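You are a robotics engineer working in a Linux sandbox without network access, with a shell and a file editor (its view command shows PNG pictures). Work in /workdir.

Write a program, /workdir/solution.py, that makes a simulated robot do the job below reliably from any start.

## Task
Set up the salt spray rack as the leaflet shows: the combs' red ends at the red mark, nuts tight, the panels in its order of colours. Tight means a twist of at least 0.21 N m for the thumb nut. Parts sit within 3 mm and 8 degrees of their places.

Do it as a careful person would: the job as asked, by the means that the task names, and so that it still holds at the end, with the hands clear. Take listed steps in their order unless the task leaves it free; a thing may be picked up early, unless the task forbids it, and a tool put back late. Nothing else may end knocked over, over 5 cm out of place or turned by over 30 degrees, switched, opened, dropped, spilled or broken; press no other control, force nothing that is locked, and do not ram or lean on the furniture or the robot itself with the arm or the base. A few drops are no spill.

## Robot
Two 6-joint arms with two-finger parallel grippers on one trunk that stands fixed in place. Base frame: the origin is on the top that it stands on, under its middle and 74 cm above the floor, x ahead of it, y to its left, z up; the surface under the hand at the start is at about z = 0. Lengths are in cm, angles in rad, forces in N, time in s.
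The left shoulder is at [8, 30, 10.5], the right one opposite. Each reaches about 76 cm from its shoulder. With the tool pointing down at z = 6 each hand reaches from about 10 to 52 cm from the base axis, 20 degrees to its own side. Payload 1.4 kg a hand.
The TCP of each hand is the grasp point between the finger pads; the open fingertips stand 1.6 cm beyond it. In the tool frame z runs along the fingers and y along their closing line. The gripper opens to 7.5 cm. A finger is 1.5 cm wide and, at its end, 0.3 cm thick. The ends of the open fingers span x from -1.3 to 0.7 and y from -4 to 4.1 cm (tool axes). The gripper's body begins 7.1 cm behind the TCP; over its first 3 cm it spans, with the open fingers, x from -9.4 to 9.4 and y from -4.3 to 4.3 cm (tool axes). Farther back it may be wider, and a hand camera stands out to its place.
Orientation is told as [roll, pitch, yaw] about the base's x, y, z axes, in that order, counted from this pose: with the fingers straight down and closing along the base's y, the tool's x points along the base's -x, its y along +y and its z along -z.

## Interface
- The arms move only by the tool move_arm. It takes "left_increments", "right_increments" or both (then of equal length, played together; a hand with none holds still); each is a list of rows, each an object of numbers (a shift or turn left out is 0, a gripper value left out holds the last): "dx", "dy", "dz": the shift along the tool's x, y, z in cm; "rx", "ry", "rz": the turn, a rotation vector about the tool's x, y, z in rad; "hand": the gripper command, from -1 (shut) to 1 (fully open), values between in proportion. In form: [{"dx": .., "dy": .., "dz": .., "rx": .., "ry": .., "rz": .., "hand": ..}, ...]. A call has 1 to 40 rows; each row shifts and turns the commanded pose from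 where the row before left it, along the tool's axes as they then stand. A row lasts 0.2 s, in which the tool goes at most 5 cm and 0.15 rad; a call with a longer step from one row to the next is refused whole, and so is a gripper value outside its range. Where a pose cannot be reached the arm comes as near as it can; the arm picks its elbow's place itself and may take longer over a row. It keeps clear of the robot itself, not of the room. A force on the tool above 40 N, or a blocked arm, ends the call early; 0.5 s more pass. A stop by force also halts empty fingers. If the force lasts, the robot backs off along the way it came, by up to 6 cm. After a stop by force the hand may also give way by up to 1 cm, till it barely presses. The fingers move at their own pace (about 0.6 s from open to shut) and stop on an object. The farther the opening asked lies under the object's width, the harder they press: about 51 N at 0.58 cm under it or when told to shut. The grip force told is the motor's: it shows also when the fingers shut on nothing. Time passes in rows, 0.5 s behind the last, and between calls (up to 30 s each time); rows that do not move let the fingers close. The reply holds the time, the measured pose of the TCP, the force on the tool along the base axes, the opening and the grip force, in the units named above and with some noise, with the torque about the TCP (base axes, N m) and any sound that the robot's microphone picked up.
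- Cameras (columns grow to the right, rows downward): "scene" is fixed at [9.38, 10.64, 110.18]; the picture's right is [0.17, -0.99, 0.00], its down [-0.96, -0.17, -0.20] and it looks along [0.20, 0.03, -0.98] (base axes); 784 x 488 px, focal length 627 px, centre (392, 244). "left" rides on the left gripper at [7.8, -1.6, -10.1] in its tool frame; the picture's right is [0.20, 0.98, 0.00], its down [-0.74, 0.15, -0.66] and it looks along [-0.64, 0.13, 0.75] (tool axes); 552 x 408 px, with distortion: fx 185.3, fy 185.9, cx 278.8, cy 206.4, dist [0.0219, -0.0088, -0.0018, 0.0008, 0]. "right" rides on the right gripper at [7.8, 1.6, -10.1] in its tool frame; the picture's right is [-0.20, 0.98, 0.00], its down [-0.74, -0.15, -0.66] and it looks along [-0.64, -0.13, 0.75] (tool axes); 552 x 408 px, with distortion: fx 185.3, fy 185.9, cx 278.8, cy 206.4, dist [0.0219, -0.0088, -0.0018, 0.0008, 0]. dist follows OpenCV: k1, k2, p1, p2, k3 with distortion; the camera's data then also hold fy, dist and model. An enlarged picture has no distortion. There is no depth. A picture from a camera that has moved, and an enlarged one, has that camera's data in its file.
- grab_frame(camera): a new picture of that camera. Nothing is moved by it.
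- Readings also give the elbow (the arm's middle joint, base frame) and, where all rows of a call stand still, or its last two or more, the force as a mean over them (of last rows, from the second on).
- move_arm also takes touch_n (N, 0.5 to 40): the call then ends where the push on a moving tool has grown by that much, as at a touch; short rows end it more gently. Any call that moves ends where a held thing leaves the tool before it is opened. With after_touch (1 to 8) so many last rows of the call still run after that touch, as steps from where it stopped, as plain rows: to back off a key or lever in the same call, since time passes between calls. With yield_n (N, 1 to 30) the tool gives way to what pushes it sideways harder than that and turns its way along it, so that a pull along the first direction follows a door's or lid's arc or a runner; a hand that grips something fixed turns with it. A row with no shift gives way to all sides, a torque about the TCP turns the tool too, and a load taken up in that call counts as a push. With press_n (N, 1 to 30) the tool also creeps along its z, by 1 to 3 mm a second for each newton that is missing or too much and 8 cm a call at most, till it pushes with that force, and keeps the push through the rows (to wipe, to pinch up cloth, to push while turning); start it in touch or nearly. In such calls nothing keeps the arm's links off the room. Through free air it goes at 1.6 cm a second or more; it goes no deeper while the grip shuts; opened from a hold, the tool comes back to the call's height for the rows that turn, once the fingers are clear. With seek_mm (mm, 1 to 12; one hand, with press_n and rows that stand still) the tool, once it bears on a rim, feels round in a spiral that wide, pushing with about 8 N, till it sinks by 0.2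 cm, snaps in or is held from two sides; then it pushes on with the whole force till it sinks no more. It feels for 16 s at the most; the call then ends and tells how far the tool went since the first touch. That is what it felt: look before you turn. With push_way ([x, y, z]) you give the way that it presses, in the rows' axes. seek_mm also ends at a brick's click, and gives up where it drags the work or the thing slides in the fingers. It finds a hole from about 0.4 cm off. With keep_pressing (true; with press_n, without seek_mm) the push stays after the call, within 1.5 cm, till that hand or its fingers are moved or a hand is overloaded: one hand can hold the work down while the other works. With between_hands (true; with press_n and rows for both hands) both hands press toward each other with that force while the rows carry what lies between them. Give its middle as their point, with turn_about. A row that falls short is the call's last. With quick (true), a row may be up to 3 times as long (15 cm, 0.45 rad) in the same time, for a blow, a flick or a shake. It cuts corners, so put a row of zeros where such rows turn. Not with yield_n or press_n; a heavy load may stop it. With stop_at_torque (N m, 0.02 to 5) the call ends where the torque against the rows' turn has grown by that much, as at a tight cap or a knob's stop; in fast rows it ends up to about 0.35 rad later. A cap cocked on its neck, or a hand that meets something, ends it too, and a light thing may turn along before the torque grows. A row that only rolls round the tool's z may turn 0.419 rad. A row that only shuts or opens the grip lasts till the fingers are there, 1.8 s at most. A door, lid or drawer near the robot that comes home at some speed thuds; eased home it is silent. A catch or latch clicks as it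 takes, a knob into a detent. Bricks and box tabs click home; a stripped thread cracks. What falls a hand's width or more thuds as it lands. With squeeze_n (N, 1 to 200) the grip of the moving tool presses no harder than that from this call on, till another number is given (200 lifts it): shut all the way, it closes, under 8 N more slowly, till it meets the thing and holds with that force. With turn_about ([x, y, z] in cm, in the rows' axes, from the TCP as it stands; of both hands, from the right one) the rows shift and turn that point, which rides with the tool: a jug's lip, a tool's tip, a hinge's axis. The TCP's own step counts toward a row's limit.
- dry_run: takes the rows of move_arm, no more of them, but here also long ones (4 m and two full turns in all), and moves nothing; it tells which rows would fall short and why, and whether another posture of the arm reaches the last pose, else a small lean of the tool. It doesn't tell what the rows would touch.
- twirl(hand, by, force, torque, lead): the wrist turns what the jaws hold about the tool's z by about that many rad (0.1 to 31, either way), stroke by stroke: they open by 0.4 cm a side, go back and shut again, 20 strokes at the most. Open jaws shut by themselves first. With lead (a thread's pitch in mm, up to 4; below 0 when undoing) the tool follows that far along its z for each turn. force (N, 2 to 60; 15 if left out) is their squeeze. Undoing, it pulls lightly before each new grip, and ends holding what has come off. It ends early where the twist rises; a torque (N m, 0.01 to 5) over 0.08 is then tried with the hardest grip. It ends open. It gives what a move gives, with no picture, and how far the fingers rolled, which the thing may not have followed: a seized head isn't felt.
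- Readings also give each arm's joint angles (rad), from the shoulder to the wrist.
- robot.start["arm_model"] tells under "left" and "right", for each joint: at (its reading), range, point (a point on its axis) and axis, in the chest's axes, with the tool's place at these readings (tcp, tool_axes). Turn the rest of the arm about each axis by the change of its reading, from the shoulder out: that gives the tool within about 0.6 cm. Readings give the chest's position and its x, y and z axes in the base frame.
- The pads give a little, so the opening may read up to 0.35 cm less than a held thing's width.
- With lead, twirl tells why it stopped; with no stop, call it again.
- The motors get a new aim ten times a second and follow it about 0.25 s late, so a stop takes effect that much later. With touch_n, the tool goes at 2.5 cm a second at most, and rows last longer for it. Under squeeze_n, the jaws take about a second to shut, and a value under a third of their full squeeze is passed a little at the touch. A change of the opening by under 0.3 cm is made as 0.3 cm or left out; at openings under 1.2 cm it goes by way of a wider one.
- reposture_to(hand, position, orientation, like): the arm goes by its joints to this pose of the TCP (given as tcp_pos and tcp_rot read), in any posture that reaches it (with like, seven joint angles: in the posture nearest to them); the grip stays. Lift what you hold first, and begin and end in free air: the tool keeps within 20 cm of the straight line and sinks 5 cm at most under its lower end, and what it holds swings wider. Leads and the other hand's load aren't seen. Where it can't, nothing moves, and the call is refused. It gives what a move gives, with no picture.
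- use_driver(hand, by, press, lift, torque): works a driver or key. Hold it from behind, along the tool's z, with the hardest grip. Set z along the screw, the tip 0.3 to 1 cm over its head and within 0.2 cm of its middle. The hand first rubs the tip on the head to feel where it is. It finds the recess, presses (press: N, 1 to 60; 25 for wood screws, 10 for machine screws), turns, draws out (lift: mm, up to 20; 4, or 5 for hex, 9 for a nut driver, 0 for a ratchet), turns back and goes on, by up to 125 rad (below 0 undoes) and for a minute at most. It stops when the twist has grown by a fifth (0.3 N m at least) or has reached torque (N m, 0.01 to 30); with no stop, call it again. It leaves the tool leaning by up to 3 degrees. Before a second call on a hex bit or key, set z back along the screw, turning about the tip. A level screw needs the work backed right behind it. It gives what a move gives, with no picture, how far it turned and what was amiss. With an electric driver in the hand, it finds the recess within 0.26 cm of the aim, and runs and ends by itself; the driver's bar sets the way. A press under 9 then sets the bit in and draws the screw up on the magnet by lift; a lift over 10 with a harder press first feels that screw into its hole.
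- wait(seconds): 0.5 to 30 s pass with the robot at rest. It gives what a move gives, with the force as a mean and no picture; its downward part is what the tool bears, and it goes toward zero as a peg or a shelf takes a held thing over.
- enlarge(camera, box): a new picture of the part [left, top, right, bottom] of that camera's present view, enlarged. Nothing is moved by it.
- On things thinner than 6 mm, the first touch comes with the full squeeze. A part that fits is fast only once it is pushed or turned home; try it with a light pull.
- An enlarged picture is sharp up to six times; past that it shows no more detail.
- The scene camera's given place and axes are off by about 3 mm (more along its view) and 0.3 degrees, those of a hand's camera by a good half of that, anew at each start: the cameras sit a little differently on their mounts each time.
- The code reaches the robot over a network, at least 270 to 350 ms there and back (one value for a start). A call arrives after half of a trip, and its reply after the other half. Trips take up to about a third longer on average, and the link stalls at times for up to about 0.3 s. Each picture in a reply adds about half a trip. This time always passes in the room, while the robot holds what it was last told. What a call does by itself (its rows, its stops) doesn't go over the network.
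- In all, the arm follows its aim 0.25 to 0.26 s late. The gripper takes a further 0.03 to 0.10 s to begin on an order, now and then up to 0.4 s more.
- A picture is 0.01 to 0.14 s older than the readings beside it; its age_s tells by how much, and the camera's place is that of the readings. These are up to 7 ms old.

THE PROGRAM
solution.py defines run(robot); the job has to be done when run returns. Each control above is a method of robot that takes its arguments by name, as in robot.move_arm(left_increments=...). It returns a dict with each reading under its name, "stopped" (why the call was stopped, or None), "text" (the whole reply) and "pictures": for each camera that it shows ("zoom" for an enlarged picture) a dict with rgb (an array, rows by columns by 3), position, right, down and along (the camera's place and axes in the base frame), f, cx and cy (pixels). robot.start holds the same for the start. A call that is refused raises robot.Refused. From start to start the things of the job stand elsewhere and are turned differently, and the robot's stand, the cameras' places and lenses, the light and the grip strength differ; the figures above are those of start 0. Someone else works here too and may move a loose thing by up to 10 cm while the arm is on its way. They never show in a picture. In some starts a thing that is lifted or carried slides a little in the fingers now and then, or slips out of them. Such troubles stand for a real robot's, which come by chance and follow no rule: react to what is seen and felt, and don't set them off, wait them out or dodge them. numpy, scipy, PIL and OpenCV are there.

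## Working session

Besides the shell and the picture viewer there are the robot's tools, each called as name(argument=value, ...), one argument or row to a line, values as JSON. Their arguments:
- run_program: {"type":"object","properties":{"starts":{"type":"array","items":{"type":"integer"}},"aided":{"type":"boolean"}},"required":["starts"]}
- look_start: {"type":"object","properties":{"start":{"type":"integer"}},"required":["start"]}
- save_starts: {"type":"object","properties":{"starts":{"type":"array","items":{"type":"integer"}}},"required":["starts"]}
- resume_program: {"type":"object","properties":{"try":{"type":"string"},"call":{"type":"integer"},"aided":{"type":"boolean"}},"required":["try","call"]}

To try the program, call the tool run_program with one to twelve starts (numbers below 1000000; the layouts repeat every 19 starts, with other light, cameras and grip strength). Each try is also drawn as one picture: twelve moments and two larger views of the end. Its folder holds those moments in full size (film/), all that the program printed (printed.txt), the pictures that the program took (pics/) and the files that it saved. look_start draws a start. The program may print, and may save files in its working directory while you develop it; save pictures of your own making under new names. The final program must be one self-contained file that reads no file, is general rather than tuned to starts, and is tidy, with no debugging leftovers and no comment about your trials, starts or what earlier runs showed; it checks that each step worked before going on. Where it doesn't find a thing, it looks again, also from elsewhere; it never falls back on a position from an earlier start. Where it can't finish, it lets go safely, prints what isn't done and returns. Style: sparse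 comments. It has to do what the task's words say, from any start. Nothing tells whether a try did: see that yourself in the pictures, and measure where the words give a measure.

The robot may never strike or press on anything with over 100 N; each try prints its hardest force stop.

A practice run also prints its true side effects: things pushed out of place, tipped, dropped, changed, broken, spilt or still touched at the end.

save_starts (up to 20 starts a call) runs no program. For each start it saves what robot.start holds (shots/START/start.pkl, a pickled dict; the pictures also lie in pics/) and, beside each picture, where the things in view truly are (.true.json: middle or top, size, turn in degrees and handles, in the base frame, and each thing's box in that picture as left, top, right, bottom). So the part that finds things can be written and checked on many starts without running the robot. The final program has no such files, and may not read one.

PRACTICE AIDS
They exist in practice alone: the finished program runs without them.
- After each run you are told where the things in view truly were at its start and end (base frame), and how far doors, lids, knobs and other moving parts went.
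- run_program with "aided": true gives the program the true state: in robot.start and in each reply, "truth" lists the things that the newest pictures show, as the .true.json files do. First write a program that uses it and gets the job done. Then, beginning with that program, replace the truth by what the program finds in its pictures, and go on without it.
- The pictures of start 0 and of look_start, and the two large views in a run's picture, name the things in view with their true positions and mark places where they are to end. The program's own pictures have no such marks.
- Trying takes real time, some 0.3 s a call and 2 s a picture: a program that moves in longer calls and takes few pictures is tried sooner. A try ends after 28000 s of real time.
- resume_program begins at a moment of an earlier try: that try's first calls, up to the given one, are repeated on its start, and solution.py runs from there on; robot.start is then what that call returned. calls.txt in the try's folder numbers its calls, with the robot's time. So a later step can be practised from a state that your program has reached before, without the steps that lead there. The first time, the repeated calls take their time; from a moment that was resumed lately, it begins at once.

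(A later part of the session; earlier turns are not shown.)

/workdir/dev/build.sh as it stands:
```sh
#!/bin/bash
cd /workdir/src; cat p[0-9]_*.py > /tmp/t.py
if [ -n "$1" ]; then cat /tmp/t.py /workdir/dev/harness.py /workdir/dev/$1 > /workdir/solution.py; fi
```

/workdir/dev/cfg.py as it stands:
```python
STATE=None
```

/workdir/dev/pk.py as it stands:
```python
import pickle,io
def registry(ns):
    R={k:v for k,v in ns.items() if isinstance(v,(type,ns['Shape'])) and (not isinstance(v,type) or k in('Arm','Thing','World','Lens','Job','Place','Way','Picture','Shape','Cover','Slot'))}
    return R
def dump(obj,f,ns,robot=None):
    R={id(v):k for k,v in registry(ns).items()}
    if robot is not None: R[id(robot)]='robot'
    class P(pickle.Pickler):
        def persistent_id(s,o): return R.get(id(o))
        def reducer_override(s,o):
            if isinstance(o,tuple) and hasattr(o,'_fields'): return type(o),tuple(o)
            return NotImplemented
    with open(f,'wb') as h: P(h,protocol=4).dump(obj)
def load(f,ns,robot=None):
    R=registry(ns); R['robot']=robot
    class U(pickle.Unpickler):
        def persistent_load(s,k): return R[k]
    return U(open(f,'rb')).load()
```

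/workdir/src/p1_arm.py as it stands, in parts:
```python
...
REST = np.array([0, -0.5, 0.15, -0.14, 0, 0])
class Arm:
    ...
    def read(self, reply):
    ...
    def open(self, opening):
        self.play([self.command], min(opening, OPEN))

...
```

```bash
cd /workdir; cat src/p5*; cat dev/t13.py; cat dev/harness.py; cat dev/e11.py
```

```text
# ---------------------------------------------------------------- keeping clear

FIXTURES = Shape("fixtures")
FIXTURES.solid(lathe([(5.6, 0), (5.6, 9)], n=12))
FIXTURES.solid(np.vstack([circle(4.2, 9, n=8), circle(5.5, 60, (-22, 0), 8)]))
FIXTURES.solid(lathe([(3, 54), (3, 70)], n=8))
FIXTURES.solid(box(61, 100, -150, 150, 0, 14))
FIXTURES.solid(box(75, 100, -150, 150, 0, 100))
for _y in (-30, 30):
    FIXTURES.solid(box(2.3, 9.7, _y - 10.2, _y + 10.2, 0, 0.8))
UNSEEN = Shape("unseen")
UNSEEN.solid(box(-10, 80, -150, 150, 0, 12))
UNSEEN.solid(box(52, 80, -150, 150, 0, 30))


def between(X, r, Y, R):
    """The least distance between two sets of balls."""
    X, Y = X.astype(np.float32), Y.astype(np.float32)
    squares = (X * X).sum(-1)[..., None] - 2 * X @ np.swapaxes(Y, -1, -2) + (Y * Y).sum(-1)[..., None, :]
    return (np.sqrt(np.maximum(squares, 0)) - (R + r[:, None]).astype(np.float32)).min((-1, -2))


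class Room:
    """Clearance of an arm and its load, with the other arm where it is or at the partner's joint angles."""

    def __init__(self, world, arm, without=None, partner=None):
        self.arm, self.wall = arm, world.table[1] + 8
        self.balls = arm_balls(arm.side, 0.0)
        if arm.held and arm.held is not without:
            B = arm.held.shape.balls
            self.balls = np.vstack([self.balls, np.c_[apply(arm.held.local, B[:, :3]), B[:, 3], np.full(len(B), 6)]])
        index = np.arange(len(self.balls))
        self.solids = []
        self.finger = np.select([index < len(FINGER.balls), index < 2 * len(FINGER.balls)], [1, -1], 0)
        self.add(FIXTURES, np.eye(4))
        if not world.surveyed:
            self.add(UNSEEN, np.eye(4), self.balls[:, 4] < 2)
        for thing in world.known():
            if thing is not without and thing is not arm.held:
                self.add(thing.shape, thing.pose)
        other = world.other(arm)
        column = np.c_[np.linspace(other.root - 7 * UP, other.root + 2 * UP, 3), np.full(3, 5.5)]
        B = world.balls(other, other.q if partner is None else partner)
        B[:, 3] += 2.0 * ((B[:, 4] < 6) | (not world.passing))
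        self.other = np.vstack([B[:, :4], column])

    def add(self, shape, pose, exempt=np.False_):
        for S, V in zip(shape.solids, shape.corners):
            V = apply(pose, V)
            self.solids.append((S @ inv(pose), V.min(0), V.max(0), exempt))

    def points(self, F, opening=None):
        X = np.empty((len(F), len(self.balls), 3))
        for link in np.unique(self.balls[:, 4]):
            on = self.balls[:, 4] == link
            X[:, on] = apply(F[:, int(link)], self.balls[on, :3])
        half = np.reshape(self.arm.width if opening is None else opening, (-1, 1)) / 2
        return X + self.finger[:, None] * (half * F[:, 6, :3, 1])[:, None]

    def gaps(self, X, r, cap):
        """The distance of each set of balls from the things in the room."""
        gap = np.minimum(self.wall - X[..., 1] - r, cap)
        low, high = X.min(0) - r[:, None] - cap, X.max(0) + r[:, None] + cap
        for planes, lo, hi, exempt in self.solids:
            near = np.flatnonzero(((high > lo) & (low < hi)).all(1) & ~exempt)
            if len(near):
                Y = X[:, near]
                outside = np.maximum(lo - Y, Y - hi).max(2)
                i, j = np.nonzero(outside - r[near] < cap)
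                d = np.maximum((Y[i, j] @ planes[:, :3].T + planes[:, 3]).max(1), outside[i, j]) - r[near[j]]
                gap[i, near[j]] = np.minimum(gap[i, near[j]], d)
        return gap.min(1)

    def own_gap(self, Q, opening=None):
        """How far the hand is from where the robot, going by its readings, would stop it short of its own body."""
        F, hand = self.arm.frames(np.atleast_2d(Q)), self.balls[:, 4] == 6
        X, r = self.points(F, opening)[:, hand], self.balls[hand, 3] - 1.1 * (self.balls[hand, 3] == 2.5)
        out = np.abs(np.abs(X) - [6, 30, 0]) - [4.1, 10.8, 5.9]
        shoulder, upper = F[:, 1, None, :3, 3], (F[:, 2] - F[:, 1])[:, None, :3, 3]
        along = np.clip(((X - shoulder) * upper).sum(-1, keepdims=True) / 26.4 ** 2, 0, 1)
        gaps = (norm(np.maximum(out, 0), axis=-1) + np.minimum(out.max(-1), 0), norm(X - shoulder, axis=-1) - 5.15,
                norm(X - shoulder - along * upper, axis=-1) - 4.4)
        return (np.min(gaps, 0) - r).min(1)

    def clearance(self, Q, cap=4.0, opening=None):
        X, r = self.points(self.arm.true_frames(np.atleast_2d(Q)), opening), self.balls[:, 3]
        height = X[..., 2] - r
        height += np.abs(self.finger) * np.interp(height, (0.05, 0.2, 1.2), (0, 0.7, 0))
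        gap = np.minimum.reduce([height.min(1), self.gaps(X, r, cap), self.own_gap(Q, opening)])
        C, R = self.other[:, :3], self.other[:, 3]
        reach = r[:, None, None] + R[:, None] + cap
        close = ((X.max(0)[:, None] + reach > C) & (X.min(0)[:, None] - reach < C)).all(2)
        mine, theirs = close.any(1), close.any(0)
        if mine.any():
            gap = np.minimum(gap, between(X[:, mine], r[mine], C[theirs], R[theirs]))
        return gap

    def route(self, start, goal):
        """Joint waypoints that keep clear, the more so the farther they are from both ends."""
        ends = np.array([start, goal])
        tight, tips = self.clearance(ends), self.arm.true_tool(ends)

        def spare(Q):
            away = norm(self.arm.true_tool(Q)[:, None, :3, 3] - tips[:, :3, 3], axis=2)
            wanted = np.minimum((np.minimum(tight, 0.8 * tight) - 0.05 + 0.2 * away).min(1), 2.2)
            return np.where(self.arm.bars(Q), -1, self.clearance(Q, 2.5) - wanted)

        for count in (60, 200, 600):
            t = np.clip(RNG.uniform(-0.4, 1.4, (count, 1)), 0, 1)
            lift = RNG.uniform(0, 1, (count, 1)) ** 2 * [0, -0.55, -0.35, 0, 0, 0]
            noise = RNG.normal(size=(count, 6)) * RNG.choice([0.03, 0.1, 0.3], (count, 1))
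            drawn = start + t * (goal - start) + lift + noise
            end = RNG.integers(2, size=count)
            raised, room = self.arm.reach(shift(*(RNG.normal(size=(3, count)) * 2 + RNG.uniform(2, 14, count) * UP[:, None]))
                                          @ tips[end] @ ry(RNG.normal(size=count) * 0.3))
            nodes = np.clip(np.vstack([drawn, raised[room > 0]]), LOW, HIGH)
            nodes = np.vstack([ends, nodes[spare(nodes) > 0]])
            X = self.points(self.arm.true_frames(nodes))
            lowness = ramp((X[..., 2] - self.balls[:, 3]).min(1), 13, 4)
            length = norm((nodes[:, None] - nodes) * LEVERS, axis=2)
            cost = length * (1 + lowness + lowness[:, None]) + 4
            checked = np.zeros(cost.shape, bool)
            for _ in range(count * 2):
                total, before = dijkstra(cost, indices=0, return_predecessors=True)
                if total[1] > 1e5:
                    break
                chain = [1]
                while chain[0] != 0:
                    chain.insert(0, before[chain[0]])
                for i, j in zip(chain, chain[1:]):
                    if not checked[i, j]:
                        checked[i, j] = checked[j, i] = True
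                        if spare(np.linspace(nodes[i], nodes[j], int(length[i, j] / 1.2) + 3)[1:-1]).min() < 0:
                            cost[i, j] = cost[j, i] = 1e6
                            break
                else:
                    return nodes[chain]
        raise Trouble(f"no clear way for the {self.arm.name} arm")

    def paced(self, corners):
        """Rows along a route, shorter where there is little room."""
        rows = []
        for a, b in zip(corners, corners[1:]):
            length = norm((b - a) * LEVERS)
            s = np.linspace(0, length, int(length / 0.7) + 3)
            Q = np.linspace(a, b, len(s))
            pace = np.minimum(0.5 + self.clearance(Q), 1.5 + 0.6 * np.minimum(s, length - s))
            time = np.r_[0, np.cumsum(np.diff(s) / np.maximum(pace[1:], 0.6))]
            marks = np.linspace(0, time[-1], int(time[-1]) + 2)[1:]
            rows += list(a + np.interp(marks, time, s / max(length, 1e-9))[:, None] * (b - a))
        return rows

from viz import *
import pk
def sim(f,verbose=False):
    w=pk.load(f,vars(TT)); out=[]; placed=[]; t0=time.time()
    for a in w.arms: a.q=REST.copy()
    order=list(np.array(w.all(PANEL))[[2,4,1,5,0,3]])
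    order=list(np.array(w.all(PANEL))[RNG.permutation(6)]) if SHUFFLE else order
    SE=dict(SEATS); SE[PANEL]=shift(SLOTS, STUD_Y, PLATE + 0.8) @ ry(LEAN)
    for shape,pose in [(sh,p) for sh in (COMB,BAR,NUT,PANEL,CYLINDER,FUNNEL) for p in (SE[sh][::-1] if sh is PANEL else SE[sh])]:
        parts=[order.pop(0)] if shape is PANEL else [t for t in w.all(shape) if t not in placed and t.known]
        place=Place(w.base,pose,HANDLING[shape].depth); s=shape.name[:3]+':'
        for it in range(12):
            t,plan=next_move(w,parts,place,placed,0.2); h=HANDLING[t.shape]
            if not plan or it==11:
                s+='FAIL'
                for a in w.arms: a.held=None
                t=parts[0]; t.parent,t.local=w.base,pose; placed.append(t); break
            c,way,(where,how)=plan
            if not isinstance(t.parent,Arm): t.last=t.pose; t.parent,t.local=way.arm,inv(h.grips[way.family]); way.arm.held,way.arm.family=t,way.family; s+=('' if t in parts else f'[{t}]')+f'{way.arm.name[0].upper()}{c:.0f}'+('e' if h.widths[way.family]==7 else '')+('s' if h.spans[way.family]!=h.widths[way.family] else '')
            elif isinstance(how,Way): t.parent.held=None; t.parent,t.local=how.arm,inv(h.grips[how.family]); how.arm.held,how.arm.family=t,how.family; s+='h'
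            elif where is place: t.parent.held=None; t.parent,t.local=w.base,pose@(shift(z=-1.7) if shape is NUT else np.eye(4)); placed.append(t); break
            else: t.parent.held=None; t.parent,t.local=where.parent,where.pose@how; s+='>'+(where.parent.shape.name[:2] if where.parent else '')
        out.append(s if len(s)>6 or int(s[5])>5 else s[4:])
    print(f.split('/')[-1][5:-4],f'{time.time()-t0:.0f}s',*out,flush=True)
SHUFFLE=False
if __name__=='__main__':
    from multiprocessing import Pool
    Pool(2).map(sim,[f'../worlds/start{s}.pkl' for s in sys.argv[1:] or range(19)],1)

# ======== development harness ========
import sys as _sys, time as _time, traceback as _tb, functools as _ft, os as _os, pickle as _pickle
_sys.path.insert(0, '/workdir/dev')
import pk as _pk
np.set_printoptions(precision=2, suppress=True, linewidth=200)
_LOG = open('log.txt', 'a', buffering=1); _os.makedirs('st', exist_ok=True)
class _Proxy:
    def __init__(s, robot, n=0): s._r, s.n, s.t, s.start, s.Refused, s.job, s.truth, s.last = robot, n, robot.start.get('t', 0), robot.start, robot.Refused, None, None, None
    def __getattr__(s, name):
        f = getattr(s._r, name)
        def call(**k):
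            if name in ('grab_frame', 'enlarge') and s.job is not None and DUMP_LOOKS:
                w = s.job.world; P = w.P; w.P = P.astype(np.float32); _pk.dump(s.job, f'st/look{s.n+1}.pkl', globals(), s); w.P = P
            s.n += 1
            try: r = f(**k)
            except s.Refused as e: log('REFUSED', name, e); raise
            s.t = r.get('t', s.t); s.last = r
            if r.get('truth'): s.truth = r['truth']
            if name == 'dry_run' and 'short' in r['text']: log('DRY', r['text'][:160])
            if name == 'reposture_to': log('resync', k['hand'])
            if r.get('stopped'): log('STOPPED', name, r['stopped'])
            for line in r['text'].split('\n'):
                if 'sound' in line or 'heard' in line or 'microphone' in line: log('SOUND', line[:200])
            return r
        return call
_R = None; _DEPTH = [0]; DUMP_LOOKS = True
def _s(x):
    if isinstance(x, Thing): return f'{x}{_R.job.world.things.index(x)}' if x.shape else x.name
    if isinstance(x, Arm): return x.name
    if isinstance(x, Way): return f'way({x.cost:.1f} {x.arm.name} f{x.family} t{x.twin} o{x.opening:.1f})'
    if isinstance(x, (Place, Slot)): return f'place({x.parent} {x.pose[:3,3]})'
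    if isinstance(x, Shape): return x.name
    if isinstance(x, dict): return '{' + ' '.join(f'{_s(k)}:{_s(v)}' for k, v in x.items() if v is not None) + '}'
    if isinstance(x, np.ndarray): return str(x) if x.size < 7 else (str(x[:3, 3]) if x.shape == (4, 4) else '.')
    if isinstance(x, (list, tuple)): return '[' + ' '.join(map(_s, x[:6])) + ']'
    if isinstance(x, float): return f'{x:.2f}'
    return '.' if callable(x) or isinstance(x, Picture) else str(x)
def log(*a): print(f'{_R.n:4d} {_R.t:5.0f}s', ' ' * _DEPTH[0], *map(_s, a), file=_LOG)
def trace(cls, names, before=True, after=None, save=False):
    for name in names.split():
        def wrap(f, name=name):
            @_ft.wraps(f)
            def g(self, *a, **k):
                if save: _pk.dump(_R.job, f'st/job{_R.n}.pkl', globals(), _R)
                if before: log(name + ('*' if save else ''), *a)
                _DEPTH[0] += before
                try: r = f(self, *a, **k)
                except Trouble as e: _DEPTH[0] -= before; log(name, 'TROUBLE', e); raise
                _DEPTH[0] -= before
                if after: after(name, self, a, r)
                return r
            return g
        if hasattr(cls, name): setattr(cls, name, wrap(getattr(cls, name)))
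def _off(name, job, a, r):
    arm, thing, place = a[:3]
    if thing.known:
        d = untwist(job.offset(thing, place)); M, H = job.world.relative(thing, place.parent); sd = np.sqrt(np.abs(np.diag(H @ job.world.P @ H.T)))
        log(' =', name, r, d[:3], d[3:] / DEG, 'sd', sd[:3], sd[3:] / DEG)
trace(Job, 'deliver survey colour_order inspect', save=True)
trace(Job, 'pick insert set_down hand_over screw tighten', save=True)
trace(Job, 'grasp check_hold let_go enter push_home draw_out bring leave recover look_at park line_up find_again seek_fallen')
trace(Job, 'watch', False, _off)
trace(Job, 'look', False, lambda n, j, a, r: log('look', a[0], 'zoom' if len(a) > 1 and a[1] is not None else '', r))
trace(Job, 'travel glide', False, lambda n, j, a, r: log(n, a[0], a[0].true_tool(), (a[0].q / DEG).round()))
def _h(n, j, a, r):
    d = untwist(j.offset(a[0], a[1])); f = _sys._getframe(2)
    if f.f_code.co_name == 'enter': log(' touch %.2f' % (r.max() - a[1].depth), d[:3], d[3:] / DEG, 'aim', f.f_locals['aim'], f.f_locals['aimed'])
trace(Job, 'heights', False, _h)
trace(Job, 'touching', False, lambda n, j, a, r: log(' seen', r))
trace(Job, 'twist_on', False, lambda n, j, a, r: log('stroke', a[2], r))
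trace(Arm, 'settle', False, lambda n, arm, a, r: log(n, r))
trace(Arm, 'shut open', False, lambda n, arm, a, r: log(n, a[0], '->', arm.width))
trace(World, 'search', False, lambda n, w, a, r: r and log('found', a[1], a[1].pose))
trace(Planner, 'plan', False, lambda n, p, a, r: log('plan', p.thing, r))
def begin(robot, state=None):
    global _R
    _R = _Proxy(robot)
    if state:
        _R.n = int(state.split('/')[-1].replace('job', '').replace('look', '').split('.')[0]) - ('/look' in state); _R.job = _pk.load(state, globals(), _R)
        _R.job.world.P = _R.job.world.P.astype(float)
        for o, d in [(t, dict(home=(None, None))) for t in _R.job.world.things] + [(_R.job, dict(turning=None)), (_R.job.world, dict(passing=False))] + [(a, dict(synced=True, barred=[], angles=robot.start[a.name + '_joint angles'])) for a in _R.job.arms]:
            for k, v in d.items(): o.__dict__.setdefault(k, v)
    else: _R.job = Job(_R)
    return _R.job
def save(name): _pk.dump(_R.job, name, globals(), _R)
STATE = None; LIMIT = 8
try: exec(open('/workdir/dev/cfg.py').read())
except FileNotFoundError: pass
def run(robot):
    job = begin(robot, STATE)
    n = [0]; rec = Job.recover
    def recover(self):
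        n[0] += 1
        if n[0] > LIMIT: raise SystemExit
        rec(self)
    Job.recover = recover
    try:
        try: job.work()
        except Trouble as e: print('giving up', e, _R.n)
        job.stand_down()
    except SystemExit: print('exit', _R.n)
    print('missing', list(map(str, job.missing())), _R.n)
    save(f'st/job{_R.n}.pkl')
```

```bash
cd /workdir; cat src/p0* src/p1*
```

```text
"""Sets up the salt spray rack as its leaflet shows. Lengths are in cm, angles in rad."""
import itertools
import re
from collections import namedtuple

import cv2
import numpy as np
from numpy.linalg import inv, norm
from scipy.linalg import block_diag
from scipy.ndimage import gaussian_filter1d
from scipy.sparse.csgraph import dijkstra
from scipy.spatial import ConvexHull
from scipy.spatial.transform import Rotation

DEG = np.pi / 180
UP = np.array([0.0, 0.0, 1.0])
RNG = np.random.default_rng(0)


class Trouble(Exception):
    """A step did not work and has to be tried anew."""


class Stopped(Trouble):
    """The robot ended a move early."""


class Barred(Trouble):
    """The robot would keep from a move, to stay clear of itself."""


# ---------------------------------------------------------------- geometry

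def turn(axis, angle):
    c, s = np.cos(angle), np.sin(angle)
    i, j = (axis + 1) % 3, (axis + 2) % 3
    T = np.tile(np.eye(4), np.shape(angle) + (1, 1))
    T[..., i, i], T[..., i, j], T[..., j, i], T[..., j, j] = c, -s, s, c
    return T


def rx(angle):
    return turn(0, angle)


def ry(angle):
    return turn(1, angle)


def rz(angle):
    return turn(2, angle)


def shift(x=0.0, y=0.0, z=0.0):
    p = np.stack(np.broadcast_arrays(x, y, z), -1)
    T = np.tile(np.eye(4), p.shape[:-1] + (1, 1))
    T[..., :3, 3] = p
    return T


def apply(T, X):
    return X @ np.swapaxes(T[..., :3, :3], -1, -2) + T[..., None, :3, 3]


def twist(d):
    T = shift(*d[:3])
    T[:3, :3] = Rotation.from_rotvec(d[3:]).as_matrix()
    return T


def untwist(T):
    return np.r_[T[:3, 3], Rotation.from_matrix(T[:3, :3]).as_rotvec()]


def adjoint(T):
    R, A = T[:3, :3], np.zeros((6, 6))
    A[:3, :3] = A[3:, 3:] = R
    A[:3, 3:] = np.cross(T[:3, 3], R.T).T
    return A


def blend(A, B, t):
    return A @ twist(t * untwist(inv(A) @ B))


def spread(shifts, turns):
    return np.diag(np.r_[np.ones(3) * shifts, np.ones(3) * turns * DEG] ** 2)


def unit(v):
    return v / np.maximum(norm(v, axis=-1, keepdims=True), 1e-9)


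def ramp(x, low, high):
    return np.clip((x - low) / (high - low), 0, 1)


# ---------------------------------------------------------------- arms

DOWN = ry(np.pi)
LINKS = [(2, 0, 0), (0, 0, 26.4), (24.5, 0, 6), (0, 0, -7.4), (0, 0, 0)]
AXES = [2, 1, 1, 1, 0, 2]
FLANGE = shift(-4.4, 0, -16.63) @ DOWN
LOW = np.array([-2.4, -1.45, -1.4, -3.0, -1.4, -1.98])
HIGH = np.array([2.4, 1.98, 1.41, -0.09, 1.4, 1.98])
FRICTION = np.array([0.55, 1.1, 0.9, 0.95, 0.75, 0.8]) * DEG
LEVERS = np.array([32.0, 35, 30, 22, 15, 9])
OPEN = 7.5
REST = np.array([0, -0.5, 0.15, -0.14, 0, 0])


class Arm:
    def __init__(self, robot, name):
        self.robot, self.name = robot, name
        self.side = 1 if name == "left" else -1
        self.root = np.array([6.0, 30.0 * self.side, 10.5])
        self.held = self.family = None
        self.travel, self.errors = np.zeros(6), np.zeros(24)
        self.q = None
        self.read(robot.start)
        self.command, self.synced, self.barred = self.q.copy(), False, []
        self.lag_fit = np.zeros((6, 4))
        self.lag_fit[:, 1] = FRICTION
        self.lag_cov = np.tile(np.diag([0.15, 0.3, 0.5, 0.4]) ** 2 * DEG ** 2, (6, 1, 1))
        self.boost = np.zeros((2, 6))

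    def frames(self, q):
        F = [shift(*self.root) @ rz(q[..., 0])]
        for j, link in enumerate(LINKS, 1):
            F.append(F[-1] @ shift(*link) @ turn(AXES[j], q[..., j]))
        return np.stack(F + [F[-1] @ FLANGE], -3)

    def tool(self, q):
        return self.frames(q)[..., 6, :, :]

    def jacobian(self, q):
        """Twist of the tool, in its own axes, for each joint."""
        F = inv(self.tool(q)) @ self.frames(q)[:6]
        axes = F[np.arange(6), :3, AXES]
        return np.vstack([np.cross(F[:, :3, 3], axes).T, axes.T])

    def solve(self, T):
        W = T @ inv(FLANGE)
        w = W[..., :3, 3] - self.root
        swing = np.arctan2(w[..., 1], w[..., 0])
        M = rz(-swing) @ W
        pitch = np.arctan2(M[..., 0, 2], M[..., 2, 2])
        pitch = np.where(pitch > 2.2, pitch - 2 * np.pi, pitch)
        lean, roll = -np.arcsin(np.clip(M[..., 1, 2], -1, 1)), np.arctan2(M[..., 1, 0], M[..., 1, 1])
        r, z = np.hypot(w[..., 0], w[..., 1]) - 2 + 7.4 * np.sin(pitch), w[..., 2] + 7.4 * np.cos(pitch)
        upper, fore = 26.4, np.hypot(24.5, 6)
        bend = np.arccos(np.clip((r * r + z * z - upper ** 2 - fore ** 2) / (2 * upper * fore), -1, 1))
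        shoulder = np.arctan2(r, z) - np.arctan2(fore * np.sin(bend), upper + fore * np.cos(bend))
        elbow = bend - np.arctan2(24.5, 6)
        q = np.stack([swing, shoulder, elbow, pitch - shoulder - elbow, lean, roll], -1)
        return q, np.minimum(bend - 0.45, (np.hypot(w[..., 0], w[..., 1]) - 6) / 20)

    @staticmethod
    def loads(q):
        """Rough gravity moment on each joint, 1 being a large one."""
        level, pitch = q[..., 1] + q[..., 2], q[..., 1:4].sum(-1)
        wrist = -0.8 * np.sin(pitch)
        elbow = 0.82 * np.cos(level) + 0.2 * np.sin(level) + 0.5 * wrist
        side = -0.35 * np.sin(q[..., 4]) * np.cos(pitch)
        return np.stack([0 * side, 0.88 * np.sin(q[..., 1]) + 0.6 * elbow, elbow, wrist, side, 0 * side], -1)

    def true_angles(self, q):
        offset, sag, play, _ = self.errors.reshape(4, 6)
        return q + offset + play + sag * self.loads(q)

    def mounting(self):
        return shift(*self.root) @ twist(self.errors[18:]) @ shift(*-self.root)

    def true_frames(self, q):
        return self.mounting() @ self.frames(self.true_angles(q))

    def true_tool(self, q=None):
        return self.true_frames(self.q if q is None else q)[..., 6, :, :]

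    def reach(self, T):
        """Readings at which the tool truly has these poses, and how far inside the limits they lie."""
        true, room = self.solve(inv(self.mounting()) @ T)
        q = 2 * true - self.true_angles(true)
        q += true - self.true_angles(q)
        return q, np.where(self.bars(q), -1, np.minimum(room, np.minimum(q - LOW, HIGH - q).min(-1)))

    def bars(self, Q):
        """Which postures are close to one that the robot has kept from."""
        close = np.zeros(Q.shape[:-1], bool)
        for q in self.barred:
            close |= norm((Q - q) * LEVERS, axis=-1) < min(3.0, 0.7 * norm((self.q - q) * LEVERS))
        return close

    def read(self, reply):
        n, s = self.name, self.side
        a = self.angles = list(reply[n + "_joint angles"])
        q = np.array([-s * a[0], a[1], a[3] - np.pi / 2, a[4] - np.pi / 2, s * (a[5] - np.pi / 2), s * a[6]])
        roll, pitch, yaw = reply[n + "_tcp_rot"]
        T = shift(*reply[n + "_tcp_pos"]) @ rz(yaw) @ ry(pitch) @ rx(roll) @ DOWN
        self.note(q, T)
        self.width = reply[n + "_width"]
        self.force, self.torque = np.array(reply[n + "_force"]), np.array(reply[n + "_ft_torque"])

    def note(self, q, T):
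        weight = np.array([80.0] * 3 + [1100.0] * 3)
        J = self.jacobian(q) * weight[:, None]
        q = q + np.linalg.solve(J.T @ J + 1e6 * np.eye(6), J.T @ (untwist(inv(self.tool(q)) @ T) * weight))
        if self.q is not None:
            self.travel += np.abs(q - self.q)
        self.q = q

    def lag_terms(self, q, way):
        load = self.loads(q)
        return np.stack([np.ones(6), way * np.ones(6), load, np.abs(load) * way], 1)

    def lag(self, q, way):
        """How far the command must lead each joint to move it that way (0: to leave it at rest)."""
        return (self.lag_terms(q, way) * self.lag_fit).sum(1)

    def learn_lag(self, way, moved):
        terms = self.lag_terms(self.q, way)
        for j in np.flatnonzero(moved):
            P = self.lag_cov[j] + np.diag([0.03, 0.03, 0, 0]) ** 2 * DEG ** 2
            gain = P @ terms[j] / (terms[j] @ P @ terms[j] + (0.18 * DEG) ** 2)
            miss = self.command[j] - self.q[j] - terms[j] @ self.lag_fit[j]
            self.lag_fit[j] += gain * np.clip(miss, -DEG, DEG)
            self.lag_cov[j] = P - np.outer(gain, terms[j] @ P)

    def play(self, commands, opening=None, **options):
        """Sends joint commands as rows; raises Stopped if the robot ends them early."""
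        steps, last = [], self.command
        for goal in np.clip(commands, LOW - 0.04, HIGH + 0.04):
            for n in itertools.count(1):
                Q = np.linspace(last, goal, n + 1)
                T = self.tool(Q)
                D = np.array([untwist(d) for d in inv(T[:-1]) @ T[1:]])
                if norm(D[:, :3], axis=1).max() < 4.5 and norm(D[:, 3:], axis=1).max() < 0.145:
                    break
            steps += zip(Q[1:], D)
            last = goal
        for i in range(0, len(steps), 40):
            Q, D = zip(*steps[i:i + 40])
            rows = [dict(zip(("dx", "dy", "dz", "rx", "ry", "rz"), map(float, d))) for d in D]
            if np.abs(Q - self.command).max() > 3 * DEG:
                self.rehearse(rows, Q)
            if opening is not None:
                rows[0]["hand"] = float(np.clip(2 * opening / OPEN - 1, -1, 1))
            reply = self.robot.move_arm(**{self.name + "_increments": rows}, **options)
            self.read(reply)
            self.command = Q[-1]
            if reply["stopped"]:
                self.command, self.synced = self.q.copy(), False
                raise Stopped(f"the {self.name} arm was stopped: {reply['stopped']}")

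    def rehearse(self, rows, Q):
        text = self.robot.dry_run(**{self.name + "_increments": rows})["text"]
        if short := re.search(r"fall short: row (\d+)", text):
            self.synced = False
            if "would meet" in text:
                self.barred = self.barred[-7:] + [Q[min(int(short[1]), len(Q) - 1)]]
            raise Barred(f"the {self.name} arm would fall short")

    def open(self, opening):
        self.play([self.command], min(opening, OPEN))

    def shut(self, squeeze):
        self.play([self.command], 0, squeeze_n=squeeze)

    def resync(self):
        """Where the commanded pose is in doubt, makes it known again by naming the present one."""
        if self.synced:
            return
        q = np.clip(self.q + self.lag(self.q, 0), LOW - 0.04, HIGH + 0.04)
        T = self.tool(q)
        turns = Rotation.from_matrix((T @ DOWN)[:3, :3]).as_euler("xyz")
        try:
            self.read(self.robot.reposture_to(hand=self.name, position=T[:3, 3].tolist(), orientation=turns.tolist(),
                                              like=self.angles))
            self.command, self.synced = q, True
        except self.robot.Refused:
            pass

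    def follow(self, path, learn=True, **options):
        """Runs along joint waypoints, leading each joint by its friction and easing into the end."""
        path = list(np.vstack([self.q, path]))
        while np.abs(path[-1] - path[-2]).max() > 0.7 * DEG:
            path.insert(-1, 0.35 * path[-2] + 0.65 * path[-1])
        way, run, commands = np.zeros(6), np.zeros(6), []
        for before, after in zip(path, path[1:]):
            step = after - before
            run = np.where(step * run < 0, step, run + step)
            new = np.clip(run / (0.25 * DEG), -1, 1)
            if np.abs(new - way).max() > 0.8:
                commands.append(before + self.lag(before, new))
            way = new
            commands.append(after + self.lag(after, way))
        self.play(commands, **options)
        if learn and np.abs(self.q - path[-1]).max() > 2.5 * DEG:
            self.synced = False
        elif learn:
            self.learn_lag(way, np.abs(run) > 1.2 * DEG)

    def relax(self, opening=None):
        self.play([self.q + self.lag(self.q, 0)], opening)

    def lowering(self, q, points, depth):
        """A turn of the shoulder alone that lowers some points of the tool; one joint cannot stray sideways."""
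        levers = apply(inv(self.frames(q)[0]) @ self.tool(q), points)[:, 0] - LINKS[0][0]
        return np.eye(6)[1] * depth / max(levers.min(), 0.6 * levers.mean())

    def nudge(self, change):
        """Moves joints by fractions of a degree with short pulses."""
        q, way = self.q, np.sign(change) * (np.abs(change) > 0.03 * DEG)
        slot = ((way > 0).astype(int), np.arange(6))
        pulse = q + self.lag(q, way) + way * (self.boost[slot] + 1.4 * np.abs(change))
        self.play([pulse, pulse, q + change + self.lag(q, 0)])
        short = np.abs(way) * (change - (self.q - q)) * way
        self.boost[slot] = np.clip(self.boost[slot] + 0.9 * np.clip(short, -0.4 * DEG, 0.3 * DEG), -0.6 * DEG, 0.9 * DEG)

    def settle(self, goal, frame, tolerance, tries=8):
        """Brings a frame that rides on the tool within tolerance of where the goal angles put it."""
        target = self.tool(goal) @ frame
        for attempt in range(tries + 1):
            self.resync()
            error = untwist(inv(self.tool(self.q) @ frame) @ target) / tolerance
            if np.abs(error).max() < 1 or attempt == tries:
                return np.abs(error).max()
            J = adjoint(inv(frame)) @ self.jacobian(self.q) / tolerance[:, None]
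            for joints in ([3, 4, 5], [0, 3, 4, 5], [0, 1, 3, 4, 5], [0, 2, 3, 4, 5], [0, 1, 2, 3, 4, 5]):
                change = np.zeros(6)
                A = J[:, joints]
                change[joints] = np.linalg.solve(A.T @ A + np.eye(len(joints)) * (0.3 / DEG) ** 2, A.T @ error)
                if np.abs(error - J @ change).max() < 0.65:
                    break
            if np.abs(self.q + change - goal).max() > 4 * DEG:
                change = np.clip(goal, LOW, HIGH) - self.q
            if np.abs(change).max() > 1.0 * DEG:
                self.follow([self.q + change])
            else:
                self.nudge(change)
```

```bash
cd /workdir/dev; export OMP_NUM_THREADS=1 OPENBLAS_NUM_THREADS=1; ./build.sh; cat viz.py | head -30; cat pk.py; cat fake.py | head -50; timeout 560 python t13.py 5 7 3 1 8 10
```

```text
import sys; sys.path.insert(0,'/tmp')
from t import *
import t as TT
import pickle,time,glob
np.set_printoptions(precision=2,suppress=True,linewidth=200)
NAMES={'rack base':'base','slotted comb':'comb','clamp bar':'bar','thumb nut':'nut','fog cylinder':'cylinder','fog funnel':'funnel','funnel stand':'stand','panel block':'block'}
def middle(t):
    V=apply(t.pose,np.vstack(t.shape.corners)); return (V.max(0)+V.min(0))/2
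def overlay(w,p,k=1.5,things=None):
    im=cv2.resize(p.rgb,None,fx=k,fy=k,interpolation=cv2.INTER_CUBIC)
    for t in things or w.known():
        c=Contour(p,t.shape,inv(p.eye.pose)@t.pose,w.cover(p.eye,[t]))
        for u in c.U: im[int(u[1]*k),int(u[0]*k)]=(255,0,255)
    return im
def tile(ims,cols,name='s',width=None):
    if width: ims=[cv2.resize(i,(width,int(width*i.shape[0]/i.shape[1])),interpolation=cv2.INTER_AREA) for i in ims]
    H=max(i.shape[0] for i in ims); W=max(i.shape[1] for i in ims)
    g=[np.pad(i,((0,H-i.shape[0]),(0,W-i.shape[1]),(0,0))) for i in ims]
    while len(g)%cols: g.append(g[0]*0)
    cv2.imwrite(f'/workdir/view/{name}.png',np.vstack([np.hstack(g[i:i+cols]) for i in range(0,len(g),cols)])[:,:,::-1])
def fitview(p,fit,k=2,pad=25):
    im=cv2.resize(p.rgb,None,fx=k,fy=k,interpolation=cv2.INTER_CUBIC); c=fit.contour
    for u,m in zip(c.U,fit.met): cv2.circle(im,(int(u[0]*k),int(u[1]*k)),1,(0,255,0) if m else (255,0,255),-1)
    lo=np.maximum(c.U.min(0)-pad,0)*k; hi=(c.U.max(0)+pad)*k
    return im[int(lo[1]):int(hi[1]),int(lo[0]):int(hi[0])]
import pickle,io
def registry(ns):
    R={k:v for k,v in ns.items() if isinstance(v,(type,ns['Shape'])) and (not isinstance(v,type) or k in('Arm','Thing','World','Lens','Job','Place','Way','Picture','Shape','Cover','Slot'))}
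    return R
def dump(obj,f,ns,robot=None):
    R={id(v):k for k,v in registry(ns).items()}
    if robot is not None: R[id(robot)]='robot'
    class P(pickle.Pickler):
        def persistent_id(s,o): return R.get(id(o))
        def reducer_override(s,o):
            if isinstance(o,tuple) and hasattr(o,'_fields'): return type(o),tuple(o)
            return NotImplemented
    with open(f,'wb') as h: P(h,protocol=4).dump(obj)
def load(f,ns,robot=None):
    R=registry(ns); R['robot']=robot
    class U(pickle.Unpickler):
        def persistent_load(s,k): return R[k]
    return U(open(f,'rb')).load()
import sys,pickle,time; sys.path.insert(0,'/workdir')
import numpy as np
import solution as S
from solution import *
class Fake:
    def __init__(s,n):
        s.start=pickle.load(open(f'/workdir/shots/{n}/start.pkl','rb')); s.start['truth']=[]; s.r=dict(s.start); s.r['stopped']=None
        s.arm={h:Arm(s,h) for h in('left','right')}; s.T={h:s.arm[h].tool(s.arm[h].q) for h in s.arm}; s.rows=0
    def rep(s,h):
        T=s.T[h]; a=s.arm[h]; q=a.solve(T)[0]; k=a.side
        s.r[h+'_joint angles']=[-k*q[0],q[1],0,q[2]+np.pi/2,q[3]+np.pi/2,k*q[4]+np.pi/2,k*q[5]]; s.r[h+'_tcp_pos']=T[:3,3]; s.r[h+'_tcp_rot']=Rotation.from_matrix((T@DOWN)[:3,:3]).as_euler('xyz'); return s.r
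    def reposture_to(s,hand,position,orientation):
        T=shift(*position); T[:3,:3]=Rotation.from_euler('xyz',orientation).as_matrix(); s.T[hand]=T@DOWN; return s.rep(hand)
    def move_arm(s,**k):
        for h in s.arm:
            for r in k.get(h+'_increments',[]): s.T[h]=s.T[h]@twist(np.array([r.get(x,0) for x in('dx','dy','dz','rx','ry','rz')])); s.rows+=1
            s.rep(h)
        return s.r
    def grab_frame(s,camera): return s.start
    def enlarge(s,camera,box): return {'pictures':{'zoom':s.start['pictures'][camera]}}
if __name__=='__main__':
    t=time.time(); f=Fake(int(sys.argv[1])); S.run(f); print(f.rows,time.time()-t)multiprocessing.pool.RemoteTraceback: 
"""
Traceback (most recent call last):
  File "/workdir/dev/t13.py", line 13, in sim
    t,plan=next_move(w,parts,place,placed,0.2); h=HANDLING[t.shape]
           ~~~~~~~~~^^^^^^^^^^^^^^^^^^^^^^^^^^
  File "/tmp/t.py", line 1696, in next_move
    plans = [(thing, plan) for thing in parts if (plan := Planner(world, thing, chance).plan(place))]
                                                          ~~~~~~~^^^^^^^^^^^^^^^^^^^^^^
  File "/tmp/t.py", line 1536, in __init__
    self.rooms = {arm: Room(world, arm, without=thing, partner=REST) for arm in world.arms}
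                       ~~~~^^^^^^^^^^^^^^^^^^^^^^^^^^^^^^^^^^^^^^^^^
  File "/tmp/t.py", line 1311, in __init__
    B[:, 3] += 2.0 * ((B[:, 4] < 6) | (not world.passing))
                                           ^^^^^^^^^^^^^
AttributeError: 'World' object has no attribute 'passing'
"""

The above exception was the direct cause of the following exception:

Traceback (most recent call last):
  File "/workdir/dev/t13.py", line 28, in <module>
    Pool(2).map(sim,[f'../worlds/start{s}.pkl' for s in sys.argv[1:] or range(19)],1)
    ~~~~~~~~~~~^^^^^^^^^^^^^^^^^^^^^^^^^^^^^^^^^^^^^^^^^^^^^^^^^^^^^^^^^^^^^^^^^^^^^^
AttributeError: 'World' object has no attribute 'passing'
```

```bash
cd /workdir/dev; export OMP_NUM_THREADS=1 OPENBLAS_NUM_THREADS=1; python - <<'E'
s=open('t13.py').read()
s=s.replace("for a in w.arms: a.q=REST.copy()","w.passing=False\n    for a in w.arms: a.q=REST.copy(); a.barred=[]")
open('t13.py','w').write(s)
E
timeout 560 python t13.py 5 7 3 1 8 10
```

```text
5 6s L1 L2 L3 bar:FAIL L1 L0 L2 L2 L3 L1 pan:L9>baL1 L1 L1 R3 L1 L3
7 6s R1 L4 R2 bar:R13>R3 R0 R0 R2 pan:R9>baR3 pan:R9>baR4 pan:R10>baR2 R2 R2 R1 R3 R1 fun:FAIL
1 7s L1 R4 bar:R8>L2 bar:R14s nut:R4>L1 R5 L3 L4 L2 L2 L2 L2 L3 R1 L1 R1
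8 4s R2 L2 R3 R5 R1 R1 pan:L10>baR2 R5 pan:L9>baR1 R1 pan:L7 R2 R0 R1 R1 R2
10 5s R1 L2 R3 R3 R1 R0 pan:L6>baR0 R4 pan:L9>baR0 R1 pan:L10>blR1 L2 R0 R0 R1 R1
3 26s L1 R2 L3 bar:R6 nut:R4>L1 nut:R6>R5>R5>R5>R5>R5FAIL L3 L4 L2 L3 L2 L2 R1 R1 R3 R1
```

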